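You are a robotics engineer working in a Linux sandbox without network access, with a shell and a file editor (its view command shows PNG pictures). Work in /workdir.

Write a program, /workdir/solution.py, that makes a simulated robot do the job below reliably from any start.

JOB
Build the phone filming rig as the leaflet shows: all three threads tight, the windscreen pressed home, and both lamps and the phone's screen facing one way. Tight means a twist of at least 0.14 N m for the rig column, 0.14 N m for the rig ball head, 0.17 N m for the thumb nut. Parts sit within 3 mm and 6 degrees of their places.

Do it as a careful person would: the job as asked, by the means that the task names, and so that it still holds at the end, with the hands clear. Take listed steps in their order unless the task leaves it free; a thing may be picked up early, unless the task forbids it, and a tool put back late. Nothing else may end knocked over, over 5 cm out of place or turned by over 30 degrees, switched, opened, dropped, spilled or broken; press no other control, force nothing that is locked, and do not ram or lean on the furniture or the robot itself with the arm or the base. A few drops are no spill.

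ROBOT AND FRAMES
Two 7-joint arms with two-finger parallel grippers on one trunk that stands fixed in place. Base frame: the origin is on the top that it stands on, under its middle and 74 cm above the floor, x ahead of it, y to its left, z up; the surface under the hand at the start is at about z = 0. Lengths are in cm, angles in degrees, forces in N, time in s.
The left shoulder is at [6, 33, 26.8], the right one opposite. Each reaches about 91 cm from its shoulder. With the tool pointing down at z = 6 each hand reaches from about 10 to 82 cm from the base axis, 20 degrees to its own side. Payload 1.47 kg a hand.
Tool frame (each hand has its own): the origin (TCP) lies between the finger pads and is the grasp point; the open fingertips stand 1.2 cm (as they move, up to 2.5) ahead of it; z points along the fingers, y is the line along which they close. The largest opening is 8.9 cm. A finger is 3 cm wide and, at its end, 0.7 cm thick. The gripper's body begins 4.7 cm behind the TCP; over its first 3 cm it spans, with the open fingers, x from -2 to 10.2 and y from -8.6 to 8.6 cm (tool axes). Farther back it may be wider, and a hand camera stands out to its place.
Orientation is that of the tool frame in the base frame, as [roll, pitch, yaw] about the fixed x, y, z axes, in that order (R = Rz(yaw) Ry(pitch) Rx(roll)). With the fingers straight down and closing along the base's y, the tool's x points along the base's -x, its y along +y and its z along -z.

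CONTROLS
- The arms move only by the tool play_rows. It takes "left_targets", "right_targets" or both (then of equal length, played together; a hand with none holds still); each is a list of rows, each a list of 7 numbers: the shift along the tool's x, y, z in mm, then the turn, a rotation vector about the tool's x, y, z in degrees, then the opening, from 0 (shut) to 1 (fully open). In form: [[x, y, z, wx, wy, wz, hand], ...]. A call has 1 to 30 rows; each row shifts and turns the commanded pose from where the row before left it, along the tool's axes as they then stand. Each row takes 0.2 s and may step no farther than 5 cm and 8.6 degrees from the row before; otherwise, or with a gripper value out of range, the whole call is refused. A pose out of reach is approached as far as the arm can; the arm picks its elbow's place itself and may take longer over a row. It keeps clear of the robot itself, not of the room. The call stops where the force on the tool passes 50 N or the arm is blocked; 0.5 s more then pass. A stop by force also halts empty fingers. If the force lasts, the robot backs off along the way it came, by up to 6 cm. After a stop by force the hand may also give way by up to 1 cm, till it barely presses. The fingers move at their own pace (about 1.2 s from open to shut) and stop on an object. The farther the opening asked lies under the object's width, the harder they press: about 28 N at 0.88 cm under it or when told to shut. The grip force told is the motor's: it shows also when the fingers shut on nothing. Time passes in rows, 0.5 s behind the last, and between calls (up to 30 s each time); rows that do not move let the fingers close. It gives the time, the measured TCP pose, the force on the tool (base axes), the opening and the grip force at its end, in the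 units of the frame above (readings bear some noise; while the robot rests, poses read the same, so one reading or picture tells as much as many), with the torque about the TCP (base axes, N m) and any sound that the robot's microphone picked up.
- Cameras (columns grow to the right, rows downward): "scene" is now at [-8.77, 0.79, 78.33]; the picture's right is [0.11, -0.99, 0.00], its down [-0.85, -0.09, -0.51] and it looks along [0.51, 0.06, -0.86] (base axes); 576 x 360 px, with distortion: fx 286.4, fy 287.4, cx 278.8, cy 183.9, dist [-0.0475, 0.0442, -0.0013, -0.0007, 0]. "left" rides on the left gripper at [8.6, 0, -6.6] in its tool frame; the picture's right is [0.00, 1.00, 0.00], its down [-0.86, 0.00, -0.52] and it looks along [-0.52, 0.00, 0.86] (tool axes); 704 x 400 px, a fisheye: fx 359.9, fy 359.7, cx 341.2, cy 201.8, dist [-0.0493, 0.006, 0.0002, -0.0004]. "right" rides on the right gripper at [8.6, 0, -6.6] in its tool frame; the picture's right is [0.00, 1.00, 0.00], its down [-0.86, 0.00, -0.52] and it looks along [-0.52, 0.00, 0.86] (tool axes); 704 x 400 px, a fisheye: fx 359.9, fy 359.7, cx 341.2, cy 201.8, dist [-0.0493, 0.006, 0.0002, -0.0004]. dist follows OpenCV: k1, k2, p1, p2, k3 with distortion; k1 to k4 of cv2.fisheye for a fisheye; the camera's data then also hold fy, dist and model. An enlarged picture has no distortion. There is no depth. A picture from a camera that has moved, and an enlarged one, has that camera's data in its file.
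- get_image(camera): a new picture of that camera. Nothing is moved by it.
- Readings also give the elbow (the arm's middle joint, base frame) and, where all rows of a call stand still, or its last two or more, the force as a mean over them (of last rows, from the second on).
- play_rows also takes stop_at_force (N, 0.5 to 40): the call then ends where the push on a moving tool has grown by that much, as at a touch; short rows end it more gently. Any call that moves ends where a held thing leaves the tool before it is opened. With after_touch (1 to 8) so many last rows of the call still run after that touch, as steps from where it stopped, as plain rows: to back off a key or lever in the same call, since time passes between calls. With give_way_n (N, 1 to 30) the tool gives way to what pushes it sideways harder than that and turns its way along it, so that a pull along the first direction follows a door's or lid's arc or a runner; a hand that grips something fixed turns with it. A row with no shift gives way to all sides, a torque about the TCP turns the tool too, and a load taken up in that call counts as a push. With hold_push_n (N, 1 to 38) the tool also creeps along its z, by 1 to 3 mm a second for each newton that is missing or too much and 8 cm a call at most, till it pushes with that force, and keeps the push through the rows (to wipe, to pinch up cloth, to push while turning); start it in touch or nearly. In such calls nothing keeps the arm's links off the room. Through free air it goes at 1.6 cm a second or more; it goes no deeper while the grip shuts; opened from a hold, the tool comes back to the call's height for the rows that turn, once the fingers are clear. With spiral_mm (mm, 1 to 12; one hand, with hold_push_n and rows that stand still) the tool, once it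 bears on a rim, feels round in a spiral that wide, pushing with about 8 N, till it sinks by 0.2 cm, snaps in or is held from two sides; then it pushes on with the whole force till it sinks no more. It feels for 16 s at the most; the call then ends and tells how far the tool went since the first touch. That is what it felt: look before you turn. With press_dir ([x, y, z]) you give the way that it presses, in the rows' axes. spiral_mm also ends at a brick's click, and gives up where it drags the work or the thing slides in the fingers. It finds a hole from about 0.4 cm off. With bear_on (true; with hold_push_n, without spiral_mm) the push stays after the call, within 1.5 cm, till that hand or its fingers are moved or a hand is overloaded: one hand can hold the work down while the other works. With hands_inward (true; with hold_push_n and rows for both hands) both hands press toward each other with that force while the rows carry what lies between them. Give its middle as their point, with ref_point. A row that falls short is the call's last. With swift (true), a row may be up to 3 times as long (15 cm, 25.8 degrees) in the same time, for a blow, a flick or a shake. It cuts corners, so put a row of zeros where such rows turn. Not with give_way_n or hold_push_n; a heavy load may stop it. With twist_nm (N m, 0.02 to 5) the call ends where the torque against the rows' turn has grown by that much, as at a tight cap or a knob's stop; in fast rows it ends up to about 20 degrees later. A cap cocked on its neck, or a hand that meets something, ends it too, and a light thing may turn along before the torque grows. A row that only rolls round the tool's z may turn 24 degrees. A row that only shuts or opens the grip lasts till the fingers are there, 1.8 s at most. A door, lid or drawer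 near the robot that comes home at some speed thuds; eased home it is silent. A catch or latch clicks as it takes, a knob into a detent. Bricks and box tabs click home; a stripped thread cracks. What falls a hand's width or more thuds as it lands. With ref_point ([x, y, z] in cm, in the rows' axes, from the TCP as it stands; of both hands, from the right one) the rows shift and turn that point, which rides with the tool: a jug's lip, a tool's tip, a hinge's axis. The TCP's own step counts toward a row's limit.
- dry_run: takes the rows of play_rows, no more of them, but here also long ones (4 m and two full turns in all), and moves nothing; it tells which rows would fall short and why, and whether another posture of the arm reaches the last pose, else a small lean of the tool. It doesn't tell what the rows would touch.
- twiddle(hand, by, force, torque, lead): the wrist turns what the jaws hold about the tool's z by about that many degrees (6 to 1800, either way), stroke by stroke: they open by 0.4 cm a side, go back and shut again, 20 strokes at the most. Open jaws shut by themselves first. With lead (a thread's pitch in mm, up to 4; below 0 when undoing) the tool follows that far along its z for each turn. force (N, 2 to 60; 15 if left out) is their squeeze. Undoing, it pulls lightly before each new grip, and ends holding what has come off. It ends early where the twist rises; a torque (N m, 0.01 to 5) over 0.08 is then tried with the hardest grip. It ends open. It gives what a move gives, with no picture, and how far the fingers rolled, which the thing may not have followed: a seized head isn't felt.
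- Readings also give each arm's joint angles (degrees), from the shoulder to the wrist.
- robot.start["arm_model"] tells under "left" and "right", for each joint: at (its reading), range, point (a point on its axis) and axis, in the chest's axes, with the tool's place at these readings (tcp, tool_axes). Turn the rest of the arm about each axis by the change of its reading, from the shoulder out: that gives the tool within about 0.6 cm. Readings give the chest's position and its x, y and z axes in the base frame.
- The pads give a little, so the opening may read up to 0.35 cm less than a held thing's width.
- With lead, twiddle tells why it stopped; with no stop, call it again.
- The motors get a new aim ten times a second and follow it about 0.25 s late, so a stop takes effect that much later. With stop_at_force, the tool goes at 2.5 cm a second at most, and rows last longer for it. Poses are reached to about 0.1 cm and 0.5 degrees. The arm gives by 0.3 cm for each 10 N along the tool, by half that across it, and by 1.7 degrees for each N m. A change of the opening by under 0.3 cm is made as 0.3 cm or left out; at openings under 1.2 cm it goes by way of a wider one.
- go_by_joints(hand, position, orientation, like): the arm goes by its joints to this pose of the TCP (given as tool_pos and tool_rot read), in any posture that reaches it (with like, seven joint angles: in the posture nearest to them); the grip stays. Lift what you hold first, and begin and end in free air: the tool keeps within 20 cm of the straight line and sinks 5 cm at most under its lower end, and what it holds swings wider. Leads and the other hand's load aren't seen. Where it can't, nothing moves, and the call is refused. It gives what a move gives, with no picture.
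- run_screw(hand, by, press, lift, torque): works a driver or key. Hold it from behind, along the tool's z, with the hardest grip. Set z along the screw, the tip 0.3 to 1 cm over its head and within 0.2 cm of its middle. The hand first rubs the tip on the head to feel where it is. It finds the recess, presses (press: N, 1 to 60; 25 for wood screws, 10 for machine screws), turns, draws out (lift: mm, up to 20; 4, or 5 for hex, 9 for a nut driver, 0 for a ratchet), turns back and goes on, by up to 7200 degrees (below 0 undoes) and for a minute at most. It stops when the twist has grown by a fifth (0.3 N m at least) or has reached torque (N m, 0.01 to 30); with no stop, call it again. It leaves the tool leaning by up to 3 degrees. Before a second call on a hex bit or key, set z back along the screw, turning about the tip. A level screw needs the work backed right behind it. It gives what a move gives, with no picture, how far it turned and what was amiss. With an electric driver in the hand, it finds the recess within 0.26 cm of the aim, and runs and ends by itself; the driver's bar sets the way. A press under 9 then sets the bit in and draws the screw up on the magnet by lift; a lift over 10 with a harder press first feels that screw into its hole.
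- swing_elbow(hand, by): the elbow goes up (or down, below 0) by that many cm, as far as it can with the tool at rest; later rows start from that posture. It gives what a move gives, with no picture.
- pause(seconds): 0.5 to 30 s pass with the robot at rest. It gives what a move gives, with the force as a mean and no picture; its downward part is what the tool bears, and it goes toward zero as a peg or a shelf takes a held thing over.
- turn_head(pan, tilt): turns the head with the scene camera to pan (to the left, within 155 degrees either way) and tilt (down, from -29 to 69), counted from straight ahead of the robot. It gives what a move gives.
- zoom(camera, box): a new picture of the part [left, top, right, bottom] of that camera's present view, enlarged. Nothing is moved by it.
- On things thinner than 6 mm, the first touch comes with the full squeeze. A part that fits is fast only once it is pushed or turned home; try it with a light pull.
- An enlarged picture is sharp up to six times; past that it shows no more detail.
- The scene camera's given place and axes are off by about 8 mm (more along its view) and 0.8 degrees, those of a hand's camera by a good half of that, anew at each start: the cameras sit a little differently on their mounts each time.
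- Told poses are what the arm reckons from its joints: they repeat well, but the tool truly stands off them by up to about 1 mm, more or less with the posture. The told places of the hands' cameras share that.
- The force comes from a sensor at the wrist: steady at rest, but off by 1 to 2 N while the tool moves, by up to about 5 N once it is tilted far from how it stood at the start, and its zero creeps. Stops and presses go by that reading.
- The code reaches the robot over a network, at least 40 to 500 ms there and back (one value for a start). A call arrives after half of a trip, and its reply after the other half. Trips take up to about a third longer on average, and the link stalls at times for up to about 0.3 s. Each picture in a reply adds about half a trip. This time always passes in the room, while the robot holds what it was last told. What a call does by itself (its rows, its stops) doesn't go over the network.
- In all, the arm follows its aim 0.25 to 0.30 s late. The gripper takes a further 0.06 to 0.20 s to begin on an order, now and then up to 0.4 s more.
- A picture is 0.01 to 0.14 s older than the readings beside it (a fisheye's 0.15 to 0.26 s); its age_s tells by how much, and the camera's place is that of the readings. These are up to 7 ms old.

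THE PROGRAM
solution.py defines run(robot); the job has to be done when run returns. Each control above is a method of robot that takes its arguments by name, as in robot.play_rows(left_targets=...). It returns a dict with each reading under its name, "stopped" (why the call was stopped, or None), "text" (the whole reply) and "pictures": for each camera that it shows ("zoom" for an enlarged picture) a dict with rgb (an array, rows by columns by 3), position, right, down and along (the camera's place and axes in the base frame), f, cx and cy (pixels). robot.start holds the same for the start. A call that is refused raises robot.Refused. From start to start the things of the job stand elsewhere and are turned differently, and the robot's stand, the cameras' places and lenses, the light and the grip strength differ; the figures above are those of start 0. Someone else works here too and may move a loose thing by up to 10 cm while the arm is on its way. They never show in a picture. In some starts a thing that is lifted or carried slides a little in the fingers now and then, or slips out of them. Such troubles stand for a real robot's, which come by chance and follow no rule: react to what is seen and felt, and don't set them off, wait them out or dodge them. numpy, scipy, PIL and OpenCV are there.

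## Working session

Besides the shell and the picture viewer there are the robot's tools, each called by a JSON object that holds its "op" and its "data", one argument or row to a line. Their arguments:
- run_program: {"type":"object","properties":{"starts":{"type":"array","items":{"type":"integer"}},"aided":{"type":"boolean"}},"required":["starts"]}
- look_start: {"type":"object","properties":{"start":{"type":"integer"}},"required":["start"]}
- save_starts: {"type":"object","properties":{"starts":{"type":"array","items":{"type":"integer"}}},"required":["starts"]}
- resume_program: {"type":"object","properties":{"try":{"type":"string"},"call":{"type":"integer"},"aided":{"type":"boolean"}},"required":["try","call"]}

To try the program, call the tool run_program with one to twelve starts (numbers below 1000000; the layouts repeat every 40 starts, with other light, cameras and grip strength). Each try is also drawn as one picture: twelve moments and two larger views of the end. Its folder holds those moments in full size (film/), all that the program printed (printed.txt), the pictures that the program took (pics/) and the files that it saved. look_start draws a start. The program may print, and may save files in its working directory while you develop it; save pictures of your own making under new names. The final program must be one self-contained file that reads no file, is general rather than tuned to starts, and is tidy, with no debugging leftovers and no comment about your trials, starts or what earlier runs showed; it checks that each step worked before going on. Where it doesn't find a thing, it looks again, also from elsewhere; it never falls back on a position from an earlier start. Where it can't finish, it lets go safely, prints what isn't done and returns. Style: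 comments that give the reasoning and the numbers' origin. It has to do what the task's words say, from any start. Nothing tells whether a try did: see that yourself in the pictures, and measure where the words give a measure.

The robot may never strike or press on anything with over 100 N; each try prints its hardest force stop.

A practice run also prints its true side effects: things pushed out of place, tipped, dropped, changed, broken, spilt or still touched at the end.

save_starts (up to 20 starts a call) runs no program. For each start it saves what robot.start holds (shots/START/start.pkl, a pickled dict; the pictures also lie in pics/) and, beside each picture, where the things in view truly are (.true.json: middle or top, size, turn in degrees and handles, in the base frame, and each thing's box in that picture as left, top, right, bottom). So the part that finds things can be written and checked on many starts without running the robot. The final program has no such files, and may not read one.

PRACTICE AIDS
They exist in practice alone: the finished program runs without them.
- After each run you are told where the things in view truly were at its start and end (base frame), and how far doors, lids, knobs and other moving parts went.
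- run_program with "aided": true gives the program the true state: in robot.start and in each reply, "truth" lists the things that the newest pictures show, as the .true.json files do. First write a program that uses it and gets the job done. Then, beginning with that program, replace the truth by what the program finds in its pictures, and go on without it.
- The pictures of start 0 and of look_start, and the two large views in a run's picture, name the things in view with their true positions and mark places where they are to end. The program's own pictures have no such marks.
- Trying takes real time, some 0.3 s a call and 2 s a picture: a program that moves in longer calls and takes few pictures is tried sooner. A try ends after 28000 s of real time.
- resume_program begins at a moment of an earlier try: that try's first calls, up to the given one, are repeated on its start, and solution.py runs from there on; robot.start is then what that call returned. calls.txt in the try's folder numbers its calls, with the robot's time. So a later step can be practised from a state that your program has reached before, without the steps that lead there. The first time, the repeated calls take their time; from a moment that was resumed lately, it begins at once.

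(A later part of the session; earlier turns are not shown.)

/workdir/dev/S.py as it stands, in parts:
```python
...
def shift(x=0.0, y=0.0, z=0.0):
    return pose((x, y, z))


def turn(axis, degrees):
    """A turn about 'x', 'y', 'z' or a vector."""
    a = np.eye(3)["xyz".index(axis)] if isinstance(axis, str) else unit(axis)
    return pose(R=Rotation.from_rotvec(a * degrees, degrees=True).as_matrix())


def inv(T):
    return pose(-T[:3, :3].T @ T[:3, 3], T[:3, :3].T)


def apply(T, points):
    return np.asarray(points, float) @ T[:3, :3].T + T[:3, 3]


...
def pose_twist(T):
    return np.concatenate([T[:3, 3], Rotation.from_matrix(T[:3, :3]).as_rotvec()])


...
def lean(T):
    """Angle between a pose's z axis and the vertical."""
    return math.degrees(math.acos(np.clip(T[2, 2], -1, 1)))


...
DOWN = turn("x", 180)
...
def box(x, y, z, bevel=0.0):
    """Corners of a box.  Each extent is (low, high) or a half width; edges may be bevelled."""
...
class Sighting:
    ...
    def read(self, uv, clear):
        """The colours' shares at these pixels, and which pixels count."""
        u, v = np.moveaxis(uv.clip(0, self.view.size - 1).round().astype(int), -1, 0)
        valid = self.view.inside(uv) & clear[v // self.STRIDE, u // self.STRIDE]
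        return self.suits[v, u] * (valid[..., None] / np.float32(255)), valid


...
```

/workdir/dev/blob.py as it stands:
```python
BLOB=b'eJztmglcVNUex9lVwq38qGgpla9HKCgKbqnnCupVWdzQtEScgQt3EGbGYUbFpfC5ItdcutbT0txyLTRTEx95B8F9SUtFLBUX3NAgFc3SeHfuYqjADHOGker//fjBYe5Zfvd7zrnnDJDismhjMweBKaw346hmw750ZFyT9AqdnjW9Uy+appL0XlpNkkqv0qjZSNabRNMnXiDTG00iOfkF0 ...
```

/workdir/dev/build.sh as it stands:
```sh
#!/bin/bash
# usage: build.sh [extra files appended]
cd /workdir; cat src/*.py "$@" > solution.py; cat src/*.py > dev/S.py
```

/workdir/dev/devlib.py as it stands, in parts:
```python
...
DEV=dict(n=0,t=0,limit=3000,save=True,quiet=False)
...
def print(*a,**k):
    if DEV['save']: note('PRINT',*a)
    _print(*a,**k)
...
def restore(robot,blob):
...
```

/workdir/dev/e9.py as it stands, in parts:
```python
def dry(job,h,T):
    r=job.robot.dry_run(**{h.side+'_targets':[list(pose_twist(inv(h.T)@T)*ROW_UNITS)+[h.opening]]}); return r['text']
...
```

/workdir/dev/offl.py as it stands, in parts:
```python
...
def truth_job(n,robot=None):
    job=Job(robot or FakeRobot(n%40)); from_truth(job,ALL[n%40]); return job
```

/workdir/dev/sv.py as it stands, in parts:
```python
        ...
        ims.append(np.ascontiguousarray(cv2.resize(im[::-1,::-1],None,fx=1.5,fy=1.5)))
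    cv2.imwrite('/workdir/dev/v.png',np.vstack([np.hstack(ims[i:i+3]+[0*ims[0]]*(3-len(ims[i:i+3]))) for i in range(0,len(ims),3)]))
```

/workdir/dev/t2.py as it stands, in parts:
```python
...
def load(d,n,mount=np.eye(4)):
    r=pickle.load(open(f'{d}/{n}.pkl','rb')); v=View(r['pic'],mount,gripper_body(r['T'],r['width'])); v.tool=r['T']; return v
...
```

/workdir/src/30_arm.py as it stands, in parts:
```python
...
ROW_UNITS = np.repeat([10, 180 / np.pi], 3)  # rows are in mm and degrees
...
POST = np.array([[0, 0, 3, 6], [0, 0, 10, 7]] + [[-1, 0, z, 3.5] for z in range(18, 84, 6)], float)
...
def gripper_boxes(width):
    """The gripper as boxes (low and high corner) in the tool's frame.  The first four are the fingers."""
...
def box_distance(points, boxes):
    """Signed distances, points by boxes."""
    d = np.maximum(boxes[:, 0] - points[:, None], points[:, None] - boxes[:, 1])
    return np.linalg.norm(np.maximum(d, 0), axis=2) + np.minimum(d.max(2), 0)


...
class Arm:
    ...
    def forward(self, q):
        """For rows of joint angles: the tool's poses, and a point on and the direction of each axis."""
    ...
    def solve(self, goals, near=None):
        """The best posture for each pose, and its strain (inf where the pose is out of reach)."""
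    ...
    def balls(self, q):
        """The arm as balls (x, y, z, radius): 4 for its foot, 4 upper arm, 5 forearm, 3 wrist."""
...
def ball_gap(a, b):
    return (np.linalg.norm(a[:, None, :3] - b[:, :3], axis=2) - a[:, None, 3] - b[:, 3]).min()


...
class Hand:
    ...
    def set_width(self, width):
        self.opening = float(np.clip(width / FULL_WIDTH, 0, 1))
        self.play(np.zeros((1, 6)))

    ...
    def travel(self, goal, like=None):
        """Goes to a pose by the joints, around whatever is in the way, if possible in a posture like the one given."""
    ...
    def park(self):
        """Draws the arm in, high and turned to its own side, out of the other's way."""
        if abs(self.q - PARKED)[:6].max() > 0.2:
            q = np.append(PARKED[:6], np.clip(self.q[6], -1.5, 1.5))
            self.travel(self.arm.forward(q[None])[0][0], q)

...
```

```bash
cd /workdir && export OMP_NUM_THREADS=1 OPENBLAS_NUM_THREADS=1 && cat > dev/t23.py <<'EOF'
import offl,re
from offl import *
P=offl._print
D=pickle.load(open('/workdir/runs/022_start126/dry.pkl','rb'))
job=truth_job(6); L,R=job.hands
P(np.degrees(L.arm.low),np.degrees(L.arm.high)); 
for q4 in (150,160,170,175,180):
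    T,p,a=L.arm.forward(np.radians([[0,0,0,q4,0,60,0]])); P(q4,np.linalg.norm(p[0,5]-p[0,1]).round(1),(p[0]-p[0,0]).round(1).tolist() if q4==150 else '',T[0,:3,3]-p[0,0] if q4==150 else '')
def seg(a,b,n=12): return a+(b-a)*np.linspace(0,1,n)[:,None]
Tr,pr,_=(x[0] for x in R.arm.forward(D[0][4][None]))
up=seg(pr[1],pr[3]); foot=seg(pr[1]*[1,1,0],pr[1])
dist=lambda A,B:np.linalg.norm(A[:,None]-B,axis=2).min()
rows=[]
for T,q,g,txt,_ in D:
    _,p,_=(x[0] for x in L.arm.forward(q[None]))
    tool=seg(T[:3,3],T[:3,3]-25*T[:3,2]); cam=apply(T,[[9,0,-8]]); fore=seg(p[3],p[5]); wr=seg(p[5],T[:3,3]-25*T[:3,2])
    lab='O' if 'other arm' in txt and 'no clear' in txt else 'B' if "body" in txt and 'no clear' in txt else 'ok' if 'every row' in txt else '?'
    own=seg(p[1]*[1,1,0],p[1])
    rows.append((lab,dist(tool,up),dist(cam,up),dist(np.r_[fore,wr],up),dist(tool,foot),dist(cam,foot),dist(tool,own),dist(cam,own),dist(wr,own),g[0]))
lab=np.array([r[0] for r in rows]); X=np.array([r[1:] for r in rows])
def show(m,k,n,rev=False):
    i=np.nonzero(m)[0]; i=i[np.argsort(k[i]*(-1 if rev else 1))][:n]
    for j in i: P(lab[j],X[j].round(1),D[j][0][:3,3].round(),round(lean(D[j][0]@DOWN)))
P('tool-up cam-up fore-up tool-foot cam-foot tool-own cam-own wrist-own')
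show(lab=='O',X[:,0],14,True); P(); show(lab=='ok',X[:,0],14); P(); show(lab=='B',X[:,5],19,True); P(); show(lab=='ok',X[:,5],16)
EOF
python3 dev/t23.py
```

```text
[-175. -116. -175.   -3. -175.  -95. -175.] [175. 118. 175. 181. 175. 178. 175.]
150 29.3 [[0.0, 0.0, 0.0], [-0.0, 0.0, 0.0], [0.0, -0.0, 29.3], [5.2, 0.0, 29.3], [29.1, 0.0, 3.5], [29.1, 0.0, 3.5], [30.8, 0.0, -8.7]] [ 23.33794991   0.01193912 -21.66065264]
160 24.3  
170 19.1  
175 16.5  
180 13.9  
tool-up cam-up fore-up tool-foot cam-foot tool-own cam-own wrist-own
O [22.2 14.1 23.3 22.2 13.3 55.3 58.1 49.1  3.3] [ 24. -19.  14.] 0
O [20.5 11.9 23.5 20.5 12.4 56.9 58.3 53.2  1.8] [ 23. -21.  22.] 0
O [20.3 12.1 23.2 20.3 12.1 56.6 61.8 52.9  1.6] [ 22. -21.  22.] 0
O [19.5 14.6 23.4 19.5 14.8 65.  58.6 60.8  4.7] [ 25. -29.  22.] 0
O [18.5 11.7 24.  18.5 15.2 61.3 60.8 60.4  1.6] [ 23. -26.  30.] 0
O [18.4 11.3 20.4 18.4 10.3 60.2 65.  53.9  0.1] [ 22. -25.  14.] 0
O [17.7 20.5 25.8 17.7 23.2 46.1 62.6 39.9  4.4] [ 22. -26.  30.] 50
O [17.7 26.6 17.7 18.1 25.7 51.9 64.2 47.   5.2] [ 28. -25.   8.] 35
O [17.4 26.6 21.4 17.4 26.6 61.1 60.4 57.1  4.4] [ 22. -26.  22.] 0
O [17.2 27.3 17.2 18.  26.9 51.7 44.1 45.6  4. ] [ 16. -18.  14.] 0
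O [17.  21.8 18.4 17.5 18.6 48.4 49.2 43.9  3.1] [  1. -15.  14.] 35
O [16.9 17.3 24.5 18.3 24.4 51.3 50.9 63.8  2.2] [ 15. -17.  30.] 35
O [16.9 24.5 18.6 14.4 17.3 51.5 53.5 47.6  1.4] [  5. -18.   8.] 35
O [16.6 34.3 16.6 16.6 33.6 54.1 53.9 50.8  3.7] [ 31. -15.   8.] 35

ok [14.1 18.  14.1 22.3 18.7 38.6 49.9 57.3  1.5] [15. -4. 30.] 50
ok [15.5 29.9 15.4 19.7 29.9 68.5 81.4 61.9  2.4] [ 30. -44.  30.] 50
ok [16.3 30.9 16.3 20.1 30.9 59.9 62.3 54.2  3.9] [ 31. -23.  22.] 35
ok [16.5 19.5 18.7 16.5 18.9 66.8 75.7 60.4  1.9] [ 22. -32.  14.] 0
ok [17.  13.7 31.5 20.1 25.2 39.9 48.5 34.7  3.5] [  5. -13.  30.] 50
ok [17.  13.  17.  21.1 12.1 45.3 54.1 39.5  2.3] [  9. -12.  14.] 0
ok [17.  21.6 27.  17.  22.7 59.5 71.3 53.6  5.1] [ 23. -35.  30.] 50
ok [17.1 28.8 17.1 21.8 29.5 44.4 36.8 38.6  4.9] [  8. -11.  14.] 0
ok [17.2 15.2 16.9 19.2 14.9 64.6 65.1 60.2  3.2] [ 32. -26.  22.] 35
ok [17.4 25.4 17.4 17.4 18.5 60.7 62.6 55.   4.5] [ 33. -35.   8.] 35
ok [17.5 33.8 17.5 18.6 33.8 56.4 56.8 51.2  5.1] [ 33. -17.  14.] 35
ok [17.6 24.6 17.6 18.5 22.2 50.9 55.8 43.7  4.8] [ 15. -17.   8.] 0
ok [17.7 32.9 17.7 19.7 32.9 46.2 47.2 41.7  5.3] [28. -9. 14.] 50
ok [17.8 30.7 17.7 16.  17.  42.4 52.7 53.9  3.9] [ 8. -9.  3.] 50

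B [19.8 28.9 25.1  8.5 20.3 64.9 64.9 58.5 -0. ] [ 14. -32.   8.] 50
B [21.7 31.1 22.3 10.9 21.5 61.9 67.4 61.6  0.7] [ 16. -28.   3.] 35
B [61.8 70.5 55.3 61.8 65.7 12.3 18.2 19.1 39.5] [16. 40.  3.] 50
B [70.7 79.9 51.1 68.4 78.3 11.6 22.3 19.  34.9] [17. 34.  8.] 35
B [53.8 53.  53.6 54.2 54.9 11.4 11.4 15.8 39.7] [ 3. 22.  8.] 50
B [63.  73.1 49.2 62.4 73.  11.3 18.4 17.7 33.5] [16. 28. 14.] 35
B [70.9 82.3 59.8 66.8 78.3 11.1 19.6 21.  43.7] [17. 33.  3.] 50
B [67.2 62.1 34.  74.7 74.4 10.9 18.1 29.6 18.4] [-0. 41. 30.] 35
B [38.9 53.1 38.9 42.6 58.  10.9 11.  20.3 26.5] [-1. 25. 14.] 50
B [53.4 62.1 51.9 57.8 58.3 10.6 21.1 17.  37.2] [-0. 25.  3.] 35
B [67.5 69.6 50.  75.3 75.  10.4  9.3 18.7 34.4] [ 1. 42. 14.] 35
B [42.6 53.4 42.6 42.2 46.9 10.3 20.8 22.6 29.1] [ 5. 23.  3.] 50
B [47.7 54.5 47.7 49.9 51.6 10.2 21.4 18.2 35.2] [14. 27.  8.] 35
B [42.2 51.6 42.2 44.2 46.5  9.8 19.7 16.1 29.8] [12. 25.  3.] 35
B [57.9 64.8 56.9 60.9 67.   9.6 19.2 18.7 42.9] [-2. 27. 14.] 35
B [45.1 63.  45.1 46.3 64.5  9.4  9.5 18.4 29.1] [15. 31.  8.] 50
B [75.9 71.9 50.4 74.3 74.5  9.4  9.7 26.9 35.1] [11. 41.  8.] 50
B [75.9 86.4 45.2 74.4 85.9  8.8 20.8 17.7 29.3] [ 9. 41.  8.] 35
B [73.7 79.  57.2 70.4 75.6  8.5 20.3 22.4 40.9] [-1. 37.  3.] 50

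ok [50.5 55.1 50.4 57.3 56.2 10.2 21.7 26.4 36.4] [15. 29. 22.] 35
ok [58.6 61.6 54.6 59.9 60.  10.3 21.9 25.5 39.7] [14. 27. 14.] 50
ok [46.3 57.1 46.3 56.2 66.  10.7 11.7 28.1 33.1] [ 8. 23. 30.] 0
ok [55.  60.6 55.6 59.4 63.1 10.9 20.4 32.8 40.6] [14. 26. 30.] 50
ok [58.5 51.6 54.7 67.  59.4 11.2 15.4 28.  40.5] [17. 33. 30.] 0
ok [32.9 51.1 32.9 45.4 57.6 11.5 11.7 26.4 20.4] [ 8. 22. 22.] 35
ok [58.1 65.4 54.8 66.6 71.6 11.5 22.8 28.1 40.5] [17. 33. 30.] 0
ok [56.5 50.2 55.5 64.9 58.3 11.5 15.3 28.1 39.9] [17. 31. 30.] 0
ok [65.4 73.9 39.7 74.9 83.3 11.7 20.3 28.1 22.5] [13. 41. 30.] 0
ok [37.8 49.5 37.8 46.3 56.7 11.9 12.  26.9 25.4] [ 6. 21. 22.] 35
ok [59.3 62.3 35.3 69.1 70.7 12.1 21.2 23.8 15.8] [18. 35. 30.] 35
ok [65.9 66.7 37.4 75.3 76.6 12.1 14.9 28.2 19.7] [14. 42. 30.] 0
ok [70.9 75.5 55.4 71.7 72.1 12.1 22.8 18.7 39.2] [17. 38.  3.] 35
ok [72.8 83.4 42.4 75.9 87.1 12.1 24.  28.1 26.7] [13. 43. 22.] 35
ok [41.3 59.1 41.3 55.7 67.8 12.2 19.6 27.8 28.8] [17. 30. 30.] 35
ok [37.3 46.4 37.3 40.8 43.  12.2 23.  19.6 24.8] [ 2. 21.  8.] 35
```

```bash
cd /workdir && export OMP_NUM_THREADS=1 OPENBLAS_NUM_THREADS=1 && cat dev/ck.sh; python3 - <<'EOF'
import pickle,zlib,base64
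exec(open('/workdir/dev/blob.py').read())
print(pickle.loads(zlib.decompress(base64.b64decode(BLOB)))['n'])
EOF
ls runs | tail; tail -3 runs/022_start126/calls.txt; cat > dev/e10.py <<'EOF'
def dry(job,h,T):
    return job.robot.dry_run(**{h.side+'_targets':[list(pose_twist(inv(h.T)@T)*ROW_UNITS)+[h.opening]]})
def run(robot):
    job=restore(robot,BLOB); DEV['limit']=DEV['n']+60; L,R=job.hands; R.park(); L.set_width(5)
    L.travel(shift(38,5,34)@turn('z',-40)@DOWN)
    rng=np.random.default_rng(0); out=[]
    for foot,count in ((L.arm.shoulder,1000),(R.arm.shoulder,1600)):
        while len(out)<count:
            own=foot[1]>0; a=rng.uniform(-100,70) if own else rng.uniform(-40,90)
            T=shift(*foot[:2])@turn('z',a)@shift(rng.uniform(8.5,15),0,rng.uniform(2,6))@turn('z',rng.uniform(-90,90))@turn('y',rng.uniform(15,68))@turn('z',rng.choice([0,180]))@DOWN
            (q,),(s,)=L.arm.solve([T],L.q)
            if not s<5: continue
            r=dry(job,L,T); out.append((T,q,own,r['text'],R.q))
    print({k:v for k,v in r.items() if k in('stopped','text') or not k.startswith(('left','right'))})
    pickle.dump(out,open('dry.pkl','wb'))
EOF
dev/build.sh dev/devlib.py dev/blob.py dev/e10.py
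```

```text
#!/bin/bash
# ck.sh checkpoint.pkl -> dev/blob.py
python3 -c "
import sys,base64,zlib,pickle
b=open('$1','rb').read(); print('call',pickle.loads(b)['n'])
open('/workdir/dev/blob.py','w').write('BLOB=%r\n'%base64.b64encode(zlib.compress(b)))"
429
019_start82
019_start84
019_start90
019_start95
020_start120
020_start126
020_start131
020_start137
021_start126
022_start126
1132 983.4 s dry_run
1133 983.4 s dry_run
1134 983.6 s dry_run
```

{"op": "resume_program", "data": {
  "try": "020_start126",
  "call": 429
}}

```text
start 126: the program ran to its end; ended at 1061 s after 1605 calls; force stops 0; side effects: none; picture: runs/023_start126/film.png
truly, at the start (base frame, cm): cross bar middle [22.5, 9.0, 1.2], turned -90.0 degrees; video lamp middle [52.3, 8.4, 3.4], turned 52.0 degrees; white lamp filter middle [37.0, -29.0, 4.8], turned -90.0 degrees; video lamp middle [46.1, -14.0, 3.4], turned -5.0 degrees; orange lamp filter middle [41.0, -29.0, 4.8], turned -90.0 degrees; phone cradle middle [19.2, -21.8, 3.5], turned -132.0 degrees; teal phone middle [45.5, -29.0, 8.0], turned -90.0 degrees; rig microphone middle [34.2, -12.4, 3.8], turned -54.0 degrees; rig column middle [24.6, 30.1, 1.2], turned 41.0 degrees; rig ball head middle [45.9, 32.8, 1.9], turned 178.0 degrees; thumb nut middle [29.0, 18.3, 1.1], turned 51.0 degrees; foam windscreen middle [52.1, -20.1, 1.7], turned 43.0 degrees; weighted rig base middle [37.5, 5.5, 1.4], turned -90.0 degrees; leaflet middle [68.2, -1.0, 13.3], turned -90.0 degrees
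truly, at the end (base frame, cm): cross bar middle [37.5, 5.6, 15.3], turned -98.0 degrees; video lamp middle [39.4, 20.0, 18.6], turned -98.0 degrees; white lamp filter middle [37.0, -29.0, 4.8], turned -90.0 degrees; video lamp middle [46.1, -14.0, 3.4], turned -5.0 degrees; orange lamp filter middle [41.0, -29.0, 4.8], turned -90.0 degrees; phone cradle middle [19.2, -21.8, 3.5], turned -132.0 degrees; teal phone middle [45.5, -29.0, 8.0], turned -90.0 degrees; rig microphone middle [49.5, 27.9, 3.8], turned 0.0 degrees; rig column middle [37.5, 5.6, 5.4], turned -108.0 degrees; rig ball head middle [37.9, 5.7, 12.0], turned 21.0 degrees; thumb nut middle [37.5, 5.6, 16.4], turned -113.0 degrees; foam windscreen middle [52.1, -20.1, 1.7], turned 43.0 degrees; weighted rig base middle [37.5, 5.6, 1.4], turned -90.0 degrees; leaflet middle [68.2, -1.0, 13.3], turned -90.0 degrees
{'stopped': None, 'text': "left hand would fall short: row 1 (row 1: the arm would meet the robot's body; short by 3.0 cm and 9.0 degrees; no clear posture reaches the last pose from here)", 'pictures': {}}
```

```bash
cd /workdir && export OMP_NUM_THREADS=1 OPENBLAS_NUM_THREADS=1 && cat > dev/t24.py <<'EOF'
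import offl,re
from offl import *
import matplotlib
EOF
python3 -c "import matplotlib" ; cat > dev/t24.py <<'EOF'
import offl,re
from offl import *
P=offl._print
D=pickle.load(open('/workdir/runs/023_start126/dry.pkl','rb'))
job=truth_job(6); L,R=job.hands
P(collections.Counter((d[2],re.sub(r'[-\d.]+','#',d[3]).split('(row #: ')[-1][:40],'no clear' in d[3]) for d in D))
img=np.full((700,1400,3),255,np.uint8)
for k,own in enumerate((True,False)):
    foot=(L if own else R).arm.shoulder
    for T,q,o,txt,_ in D:
        if o!=own: continue
        r=np.linalg.norm((T[:3,3]-foot)[:2]); r2=np.linalg.norm((apply(T,[0,0,-10])-foot)[:2])
        c=(0,160,0) if 'every row' in txt else (255,0,0) if 'another posture' in txt else (0,0,255) if 'body' in txt else (0,160,255) if 'other arm' in txt else (0,0,0)
        cv2.circle(img,(int(k*700+(r-8)*90+20),int(690-(r2-8)*40)),3,c,-1)
    for r in range(8,16): cv2.putText(img,str(r),(k*700+(r-8)*90+20,695),0,.5,(0,0,0)); cv2.line(img,(k*700+(r-8)*90+20,0),(k*700+(r-8)*90+20,680),(200,200,200))
    for r in range(10,25,2): cv2.putText(img,str(r),(k*700,690-(r-8)*40),0,.5,(0,0,0))
cv2.imwrite('/workdir/dev/v.png',img)
EOF
python3 dev/t24.py
```

```text
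Counter({(np.True_, 'every row is in reach', False): 496, (np.True_, "the arm would meet the robot's body; sho", True): 412, (np.False_, 'every row is in reach', False): 256, (np.False_, "the arm would meet the robot's body; sho", True): 246, (np.False_, 'the arm would meet the other arm; short ', True): 78, (np.True_, "the arm would meet the robot's body; sho", False): 57, (np.True_, 'joint #, # at its end (# is at the shoul', True): 25, (np.False_, "the arm would meet the robot's body; sho", False): 13, (np.True_, 'joint #, # at its end (# is at the shoul', False): 9, (np.False_, 'the arm would meet the other arm; short ', False): 5, (np.True_, 'joint # at its end (# is at the shoulder', True): 1, (np.False_, 'joint # at its end (# is at the shoulder', False): 1, (np.False_, 'joint # at its end (# is at the shoulder', True): 1})Traceback (most recent call last):
  File "<string>", line 1, in <module>
    import matplotlib
ModuleNotFoundError: No module named 'matplotlib'
```

View /workdir/dev/v.png

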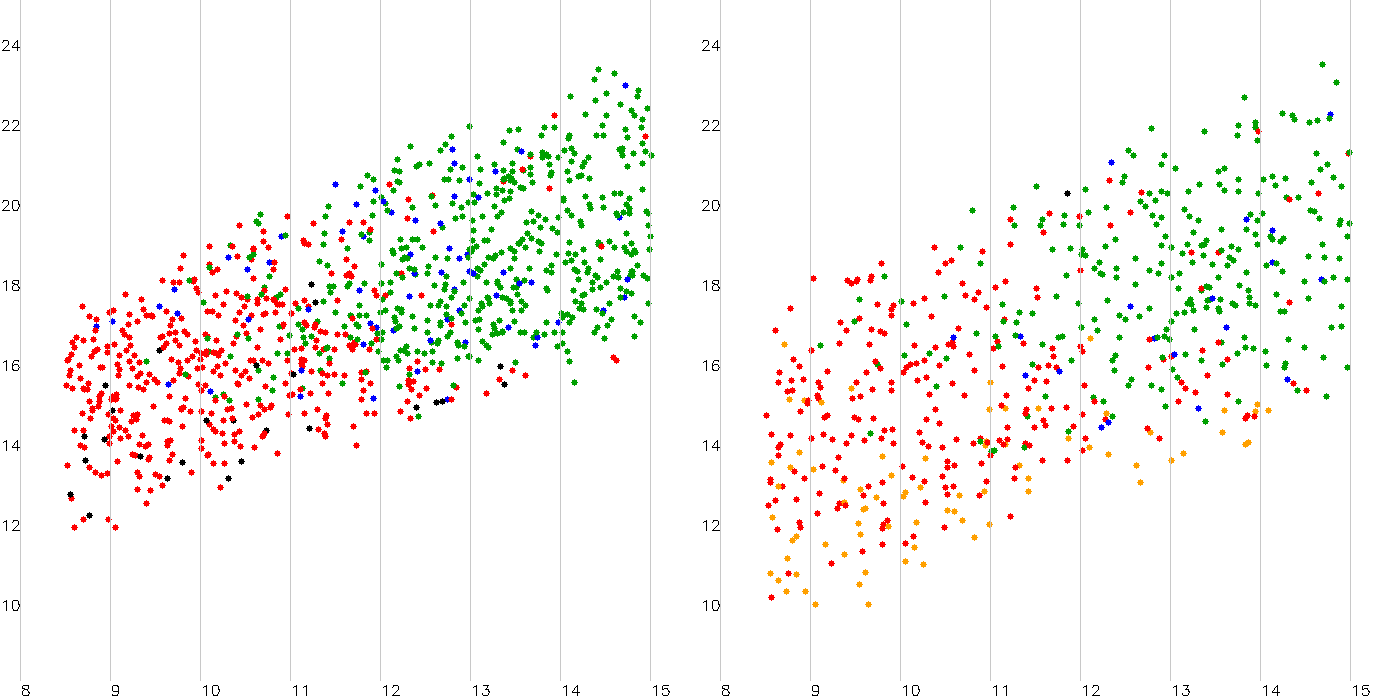

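```bash
cd /workdir && export OMP_NUM_THREADS=1 OPENBLAS_NUM_THREADS=1 && cat > dev/t24.py <<'EOF'
import offl,re
from offl import *
P=offl._print
D=pickle.load(open('/workdir/runs/023_start126/dry.pkl','rb'))
job=truth_job(6); L,R=job.hands
img=np.full((700,1400,3),255,np.uint8)
for k,own in enumerate((True,False)):
    foot=(L if own else R).arm.shoulder
    px=lambda p:(int(k*700+250+p[0]*22),int(350-p[1]*22))
    for T,q,o,txt,_ in D:
        if o!=own: continue
        r=np.linalg.norm((T[:3,3]-foot)[:2]); r2=np.linalg.norm((apply(T,[0,0,-10])-foot)[:2])
        if r2-r<4.5: continue
        c=(0,160,0) if 'every row' in txt else (255,0,0) if 'another posture' in txt else (0,0,255) if 'body' in txt else (0,160,255) if 'other arm' in txt else (0,0,0)
        cv2.circle(img,px(T[:3,3]-foot),3,c,-1)
    for r in (6,10,12): cv2.circle(img,px([0,0]),r*22,(150,150,150))
cv2.imwrite('/workdir/dev/v.png',img)
EOF
python3 dev/t24.py
```

```text
(no output)
```

View /workdir/dev/v.png

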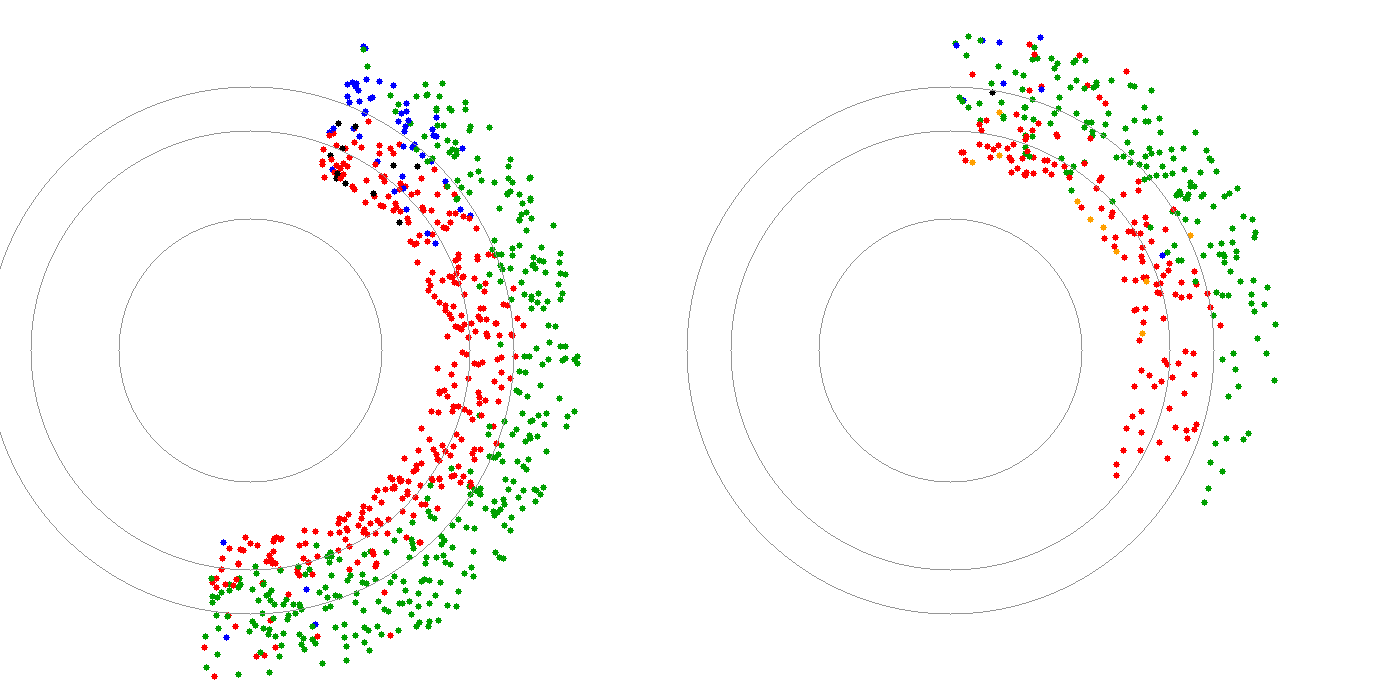

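```bash
cd /workdir && export OMP_NUM_THREADS=1 OPENBLAS_NUM_THREADS=1 && cat > dev/t25.py <<'EOF'
import offl,re
from offl import *
from scipy.optimize import minimize
P=offl._print
D=pickle.load(open('/workdir/runs/023_start126/dry.pkl','rb'))
job=truth_job(6); L,R=job.hands
G=gripper_boxes(5); rows=[]
for T,q,o,txt,_ in D:
    foot=(L if o else R).arm.shoulder*[1,1,0]
    post=min((box_distance(apply(inv(T),POST[:,:3]),G).min(1)-POST[:,3]).min(),ball_gap(L.arm.balls(q)[4:],POST))
    ok='every row' in txt or 'another posture' in txt; bad='body' in txt and 'no clear' in txt
    if (ok or bad) and post>7 and q[3]<np.radians(165): rows.append((shift(*-foot)@T,ok))
Ts=np.array([r[0] for r in rows]); y=np.array([r[1] for r in rows]); P(len(y),y.mean()); Ti=np.array([inv(T) for T in Ts])
def fit(name,f,x0):
    best=None
    for k in range(4):
        x=np.array(x0,float)+np.random.default_rng(k).normal(0,.5*(k>0),len(x0))
        for s in (.6,.25): x=minimize(lambda x:np.logaddexp(0,-f(x)*(2*y-1)/s).sum(),x,method='Powell',options=dict(maxfev=1500)).x
        e=((f(x)>0)!=y).sum()
        if best is None or e<best[0]: best=e,x
    e,x=best; g=f(x); P(name,e,x.round(2),np.sort(g[~y])[-6:].round(1),np.sort(g[y])[:6].round(1))
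def boxes(x):
    c=Ti[:,:3,:3]@np.array([x[0],0,x[1]])+Ti[:,:3,3]
    return box_distance(c,G).min(1)-x[2]
fit('sphere vs boxes',boxes,[2,5,8])
def sph(x):
    c=Ts[:,:3,3]+Ts[:,:3,2]*x[3]
    return np.linalg.norm(c-[x[0],0,x[1]],axis=1)-x[2]
fit('sphere vs sphere',sph,[2,5,10,0])
def sph2(x):
    return np.min([np.linalg.norm(Ts[:,:3,3]+Ts[:,:3,2]*x[3]+s*Ts[:,:3,1]*x[4]-[x[0],0,x[1]],axis=1) for s in(1,-1)],0)-x[2]
fit('sphere vs 2 spheres',sph2,[2,5,10,0,2])
def bx(x):
    B=np.array([[[-x[1],-x[1],0],[x[0],x[1],20]]])
    return np.min([box_distance(Ts[:,:3,3]+Ts[:,:3,2]*x[3]+s*Ts[:,:3,1]*x[4],B)[:,0] for s in(1,-1)],0)-x[2]
fit('box vs 2 spheres',bx,[6,4,4,0,2])
pts=np.concatenate([box(*b.T) for b in G])
W=Ts[:,None,:3,3]+pts@Ts[:,:3,:3].transpose(0,2,1)
def bp(x):
    B=np.array([[[-x[1],-x[1],0],[x[0],x[1],x[3]]]])
    return box_distance(W.reshape(-1,3),B).reshape(len(y),-1).min(1)-x[2]
fit('box vs corners',bp,[6,4,2,10])
def cp(x): return np.hypot(W[...,0]-x[0],W[...,1]).min(1)-x[1]
fit('cyl vs corners',cp,[2,7])
EOF
python3 dev/t25.py
```

```text
587 0.6149914821124361
sphere vs boxes 26 [1.52 5.17 6.65] [0.1 0.2 0.2 0.2 0.3 0.4] [-0.8 -0.5 -0.3 -0.1 -0.1 -0.1]
sphere vs sphere 40 [ 1.53  7.18 12.1  -2.63] [0.5 0.6 0.6 0.6 0.7 1.3] [-1.3 -1.2 -1.  -1.  -0.9 -0.9]
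sphere vs 2 spheres 26 [1.51 5.7  9.23 0.36 2.37] [0.2 0.3 0.3 0.4 1.1 1.8] [-0.4 -0.3 -0.2 -0.2 -0.1 -0.1]
box vs 2 spheres 33 [ 1.95  0.2   8.83 -0.01  2.21] [0.3 0.3 0.4 0.4 0.9 1.6] [-0.7 -0.6 -0.6 -0.6 -0.6 -0.5]
box vs corners 30 [ 1.7  -0.06  6.38  5.59] [0.2 0.2 0.2 0.2 0.3 0.3] [-0.7 -0.7 -0.6 -0.5 -0.4 -0.4]
cyl vs corners 47 [1.53 6.32] [0.4 0.4 0.4 0.5 0.5 0.7] [-1.6 -1.5 -1.3 -1.  -1.  -0.9]
```

```bash
cd /workdir && export OMP_NUM_THREADS=1 OPENBLAS_NUM_THREADS=1 && cat > dev/t25.py <<'EOF'
import offl,re
from offl import *
from scipy.optimize import minimize
P=offl._print
D=[(d[0],d[1],d[3],d[4]) for f in('023','022') for d in pickle.load(open(f'/workdir/runs/{f}_start126/dry.pkl','rb'))]
job=truth_job(6); L,R=job.hands
G=gripper_boxes(5); X=[];y=[];info=[]
# features: distances (no radius) from groups of static centres to gripper boxes / camera boxes / arm balls
def feet(s): return [np.array([[s[0]+1.5,s[1],z] for z in zs]) for zs in((0,5.2),(10.5,))]+[np.array([[s[0],s[1],z]]) for z in (16,26.8)]
rb=R.arm.balls(D[0][3]); names=['ofoot','o10','o16','osh','Rfoot','R10','R16','Rsh','Rupper','postfoot','post']
for T,q,txt,_ in D:
    ok='every row' in txt or 'another posture' in txt; bad=('body' in txt or 'other arm' in txt) and 'no clear' in txt
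    if not(ok or bad) or q[3]>np.radians(168): continue
    b=L.arm.balls(q); groups=feet(L.arm.shoulder)+feet(R.arm.shoulder)+[rb[4:8,:3],POST[:2,:3],POST[2:,:3]]
    X.append([min(box_distance(apply(inv(T),c),G).min(),ball_gap(b[11 if k<4 else 4:],np.c_[c,0*c[:,0]])) for k,c in enumerate(groups)]); y.append(ok); info.append(T)
X=np.array(X); y=np.array(y); P(len(y),y.mean())
f=lambda r:(X-r).min(1)
for w in (1,4):
    x=np.array([6.7,6.5,7,8,6.7,6.5,7,13,13,7,4.])
    for s in (.6,.25): x=minimize(lambda x:(np.logaddexp(0,-f(x)*(2*y-1)/s)*np.where(y,1,w)).sum(),x,method='Powell').x
    g=f(x); P(dict(zip(names,x.round(1).tolist())),'false ok',((g>0)&~y).sum(),'false bad',((g<0)&y).sum(),np.sort(g[~y])[-12:].round(1),np.sort(g[y])[:12].round(1))
for i in np.nonzero((g>.3)&~y)[0]: P(info[i][:3,3].round(),round(lean(info[i]@DOWN)),names[(X[i]-x).argmin()],g[i].round(1))
EOF
python3 dev/t25.py
```

```text
1950 0.6430769230769231
{'ofoot': 6.8, 'o10': 5.3, 'o16': 5.4, 'osh': -14.1, 'Rfoot': 6.7, 'R10': 5.7, 'R16': 4.7, 'Rsh': 10.4, 'Rupper': 11.9, 'postfoot': -49.0, 'post': -2.6} false ok 56 false bad 60 [1.6 1.7 1.7 1.7 1.8 1.9 2.7 3.  3.4 3.6 3.6 6.8] [-2.9 -2.  -1.9 -1.6 -1.3 -1.2 -1.2 -1.  -0.9 -0.9 -0.7 -0.7]
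{'ofoot': 7.1, 'o10': 5.6, 'o16': 5.7, 'osh': -18.1, 'Rfoot': 7.0, 'R10': 5.7, 'R16': 5.7, 'Rsh': 11.2, 'Rupper': 12.8, 'postfoot': -55.0, 'post': -0.5} false ok 24 false bad 136 [0.7 0.8 0.9 0.9 1.  1.  1.1 2.  2.2 2.8 3.4 4.6] [-4.1 -3.7 -3.3 -3.1 -2.9 -2.9 -2.8 -2.7 -2.5 -2.4 -2.3 -2.2]
[ 6. 19.  4.] 68 post 2.2
[ 6. 21.  3.] 59 ofoot 0.5
[12. 22.  2.] 63 ofoot 1.0
[ 4. 23.  4.] 43 ofoot 0.8
[ 5. 22.  2.] 61 post 1.1
[ 5. 21.  2.] 45 ofoot 1.0
[ 7. 19.  5.] 53 post 2.0
[ 7. 21.  2.] 58 post 0.9
[12. 20.  3.] 57 post 0.6
[ 16. -23.   4.] 58 Rfoot 0.9
[ 12. -20.   3.] 44 Rfoot 3.4
[ 14. -20.   4.] 63 post 2.8
[ 13. -22.   3.] 60 post 0.6
[ 13. -17.  30.] 50 Rupper 0.7
[-0. 41. 30.] 35 post 4.6
```

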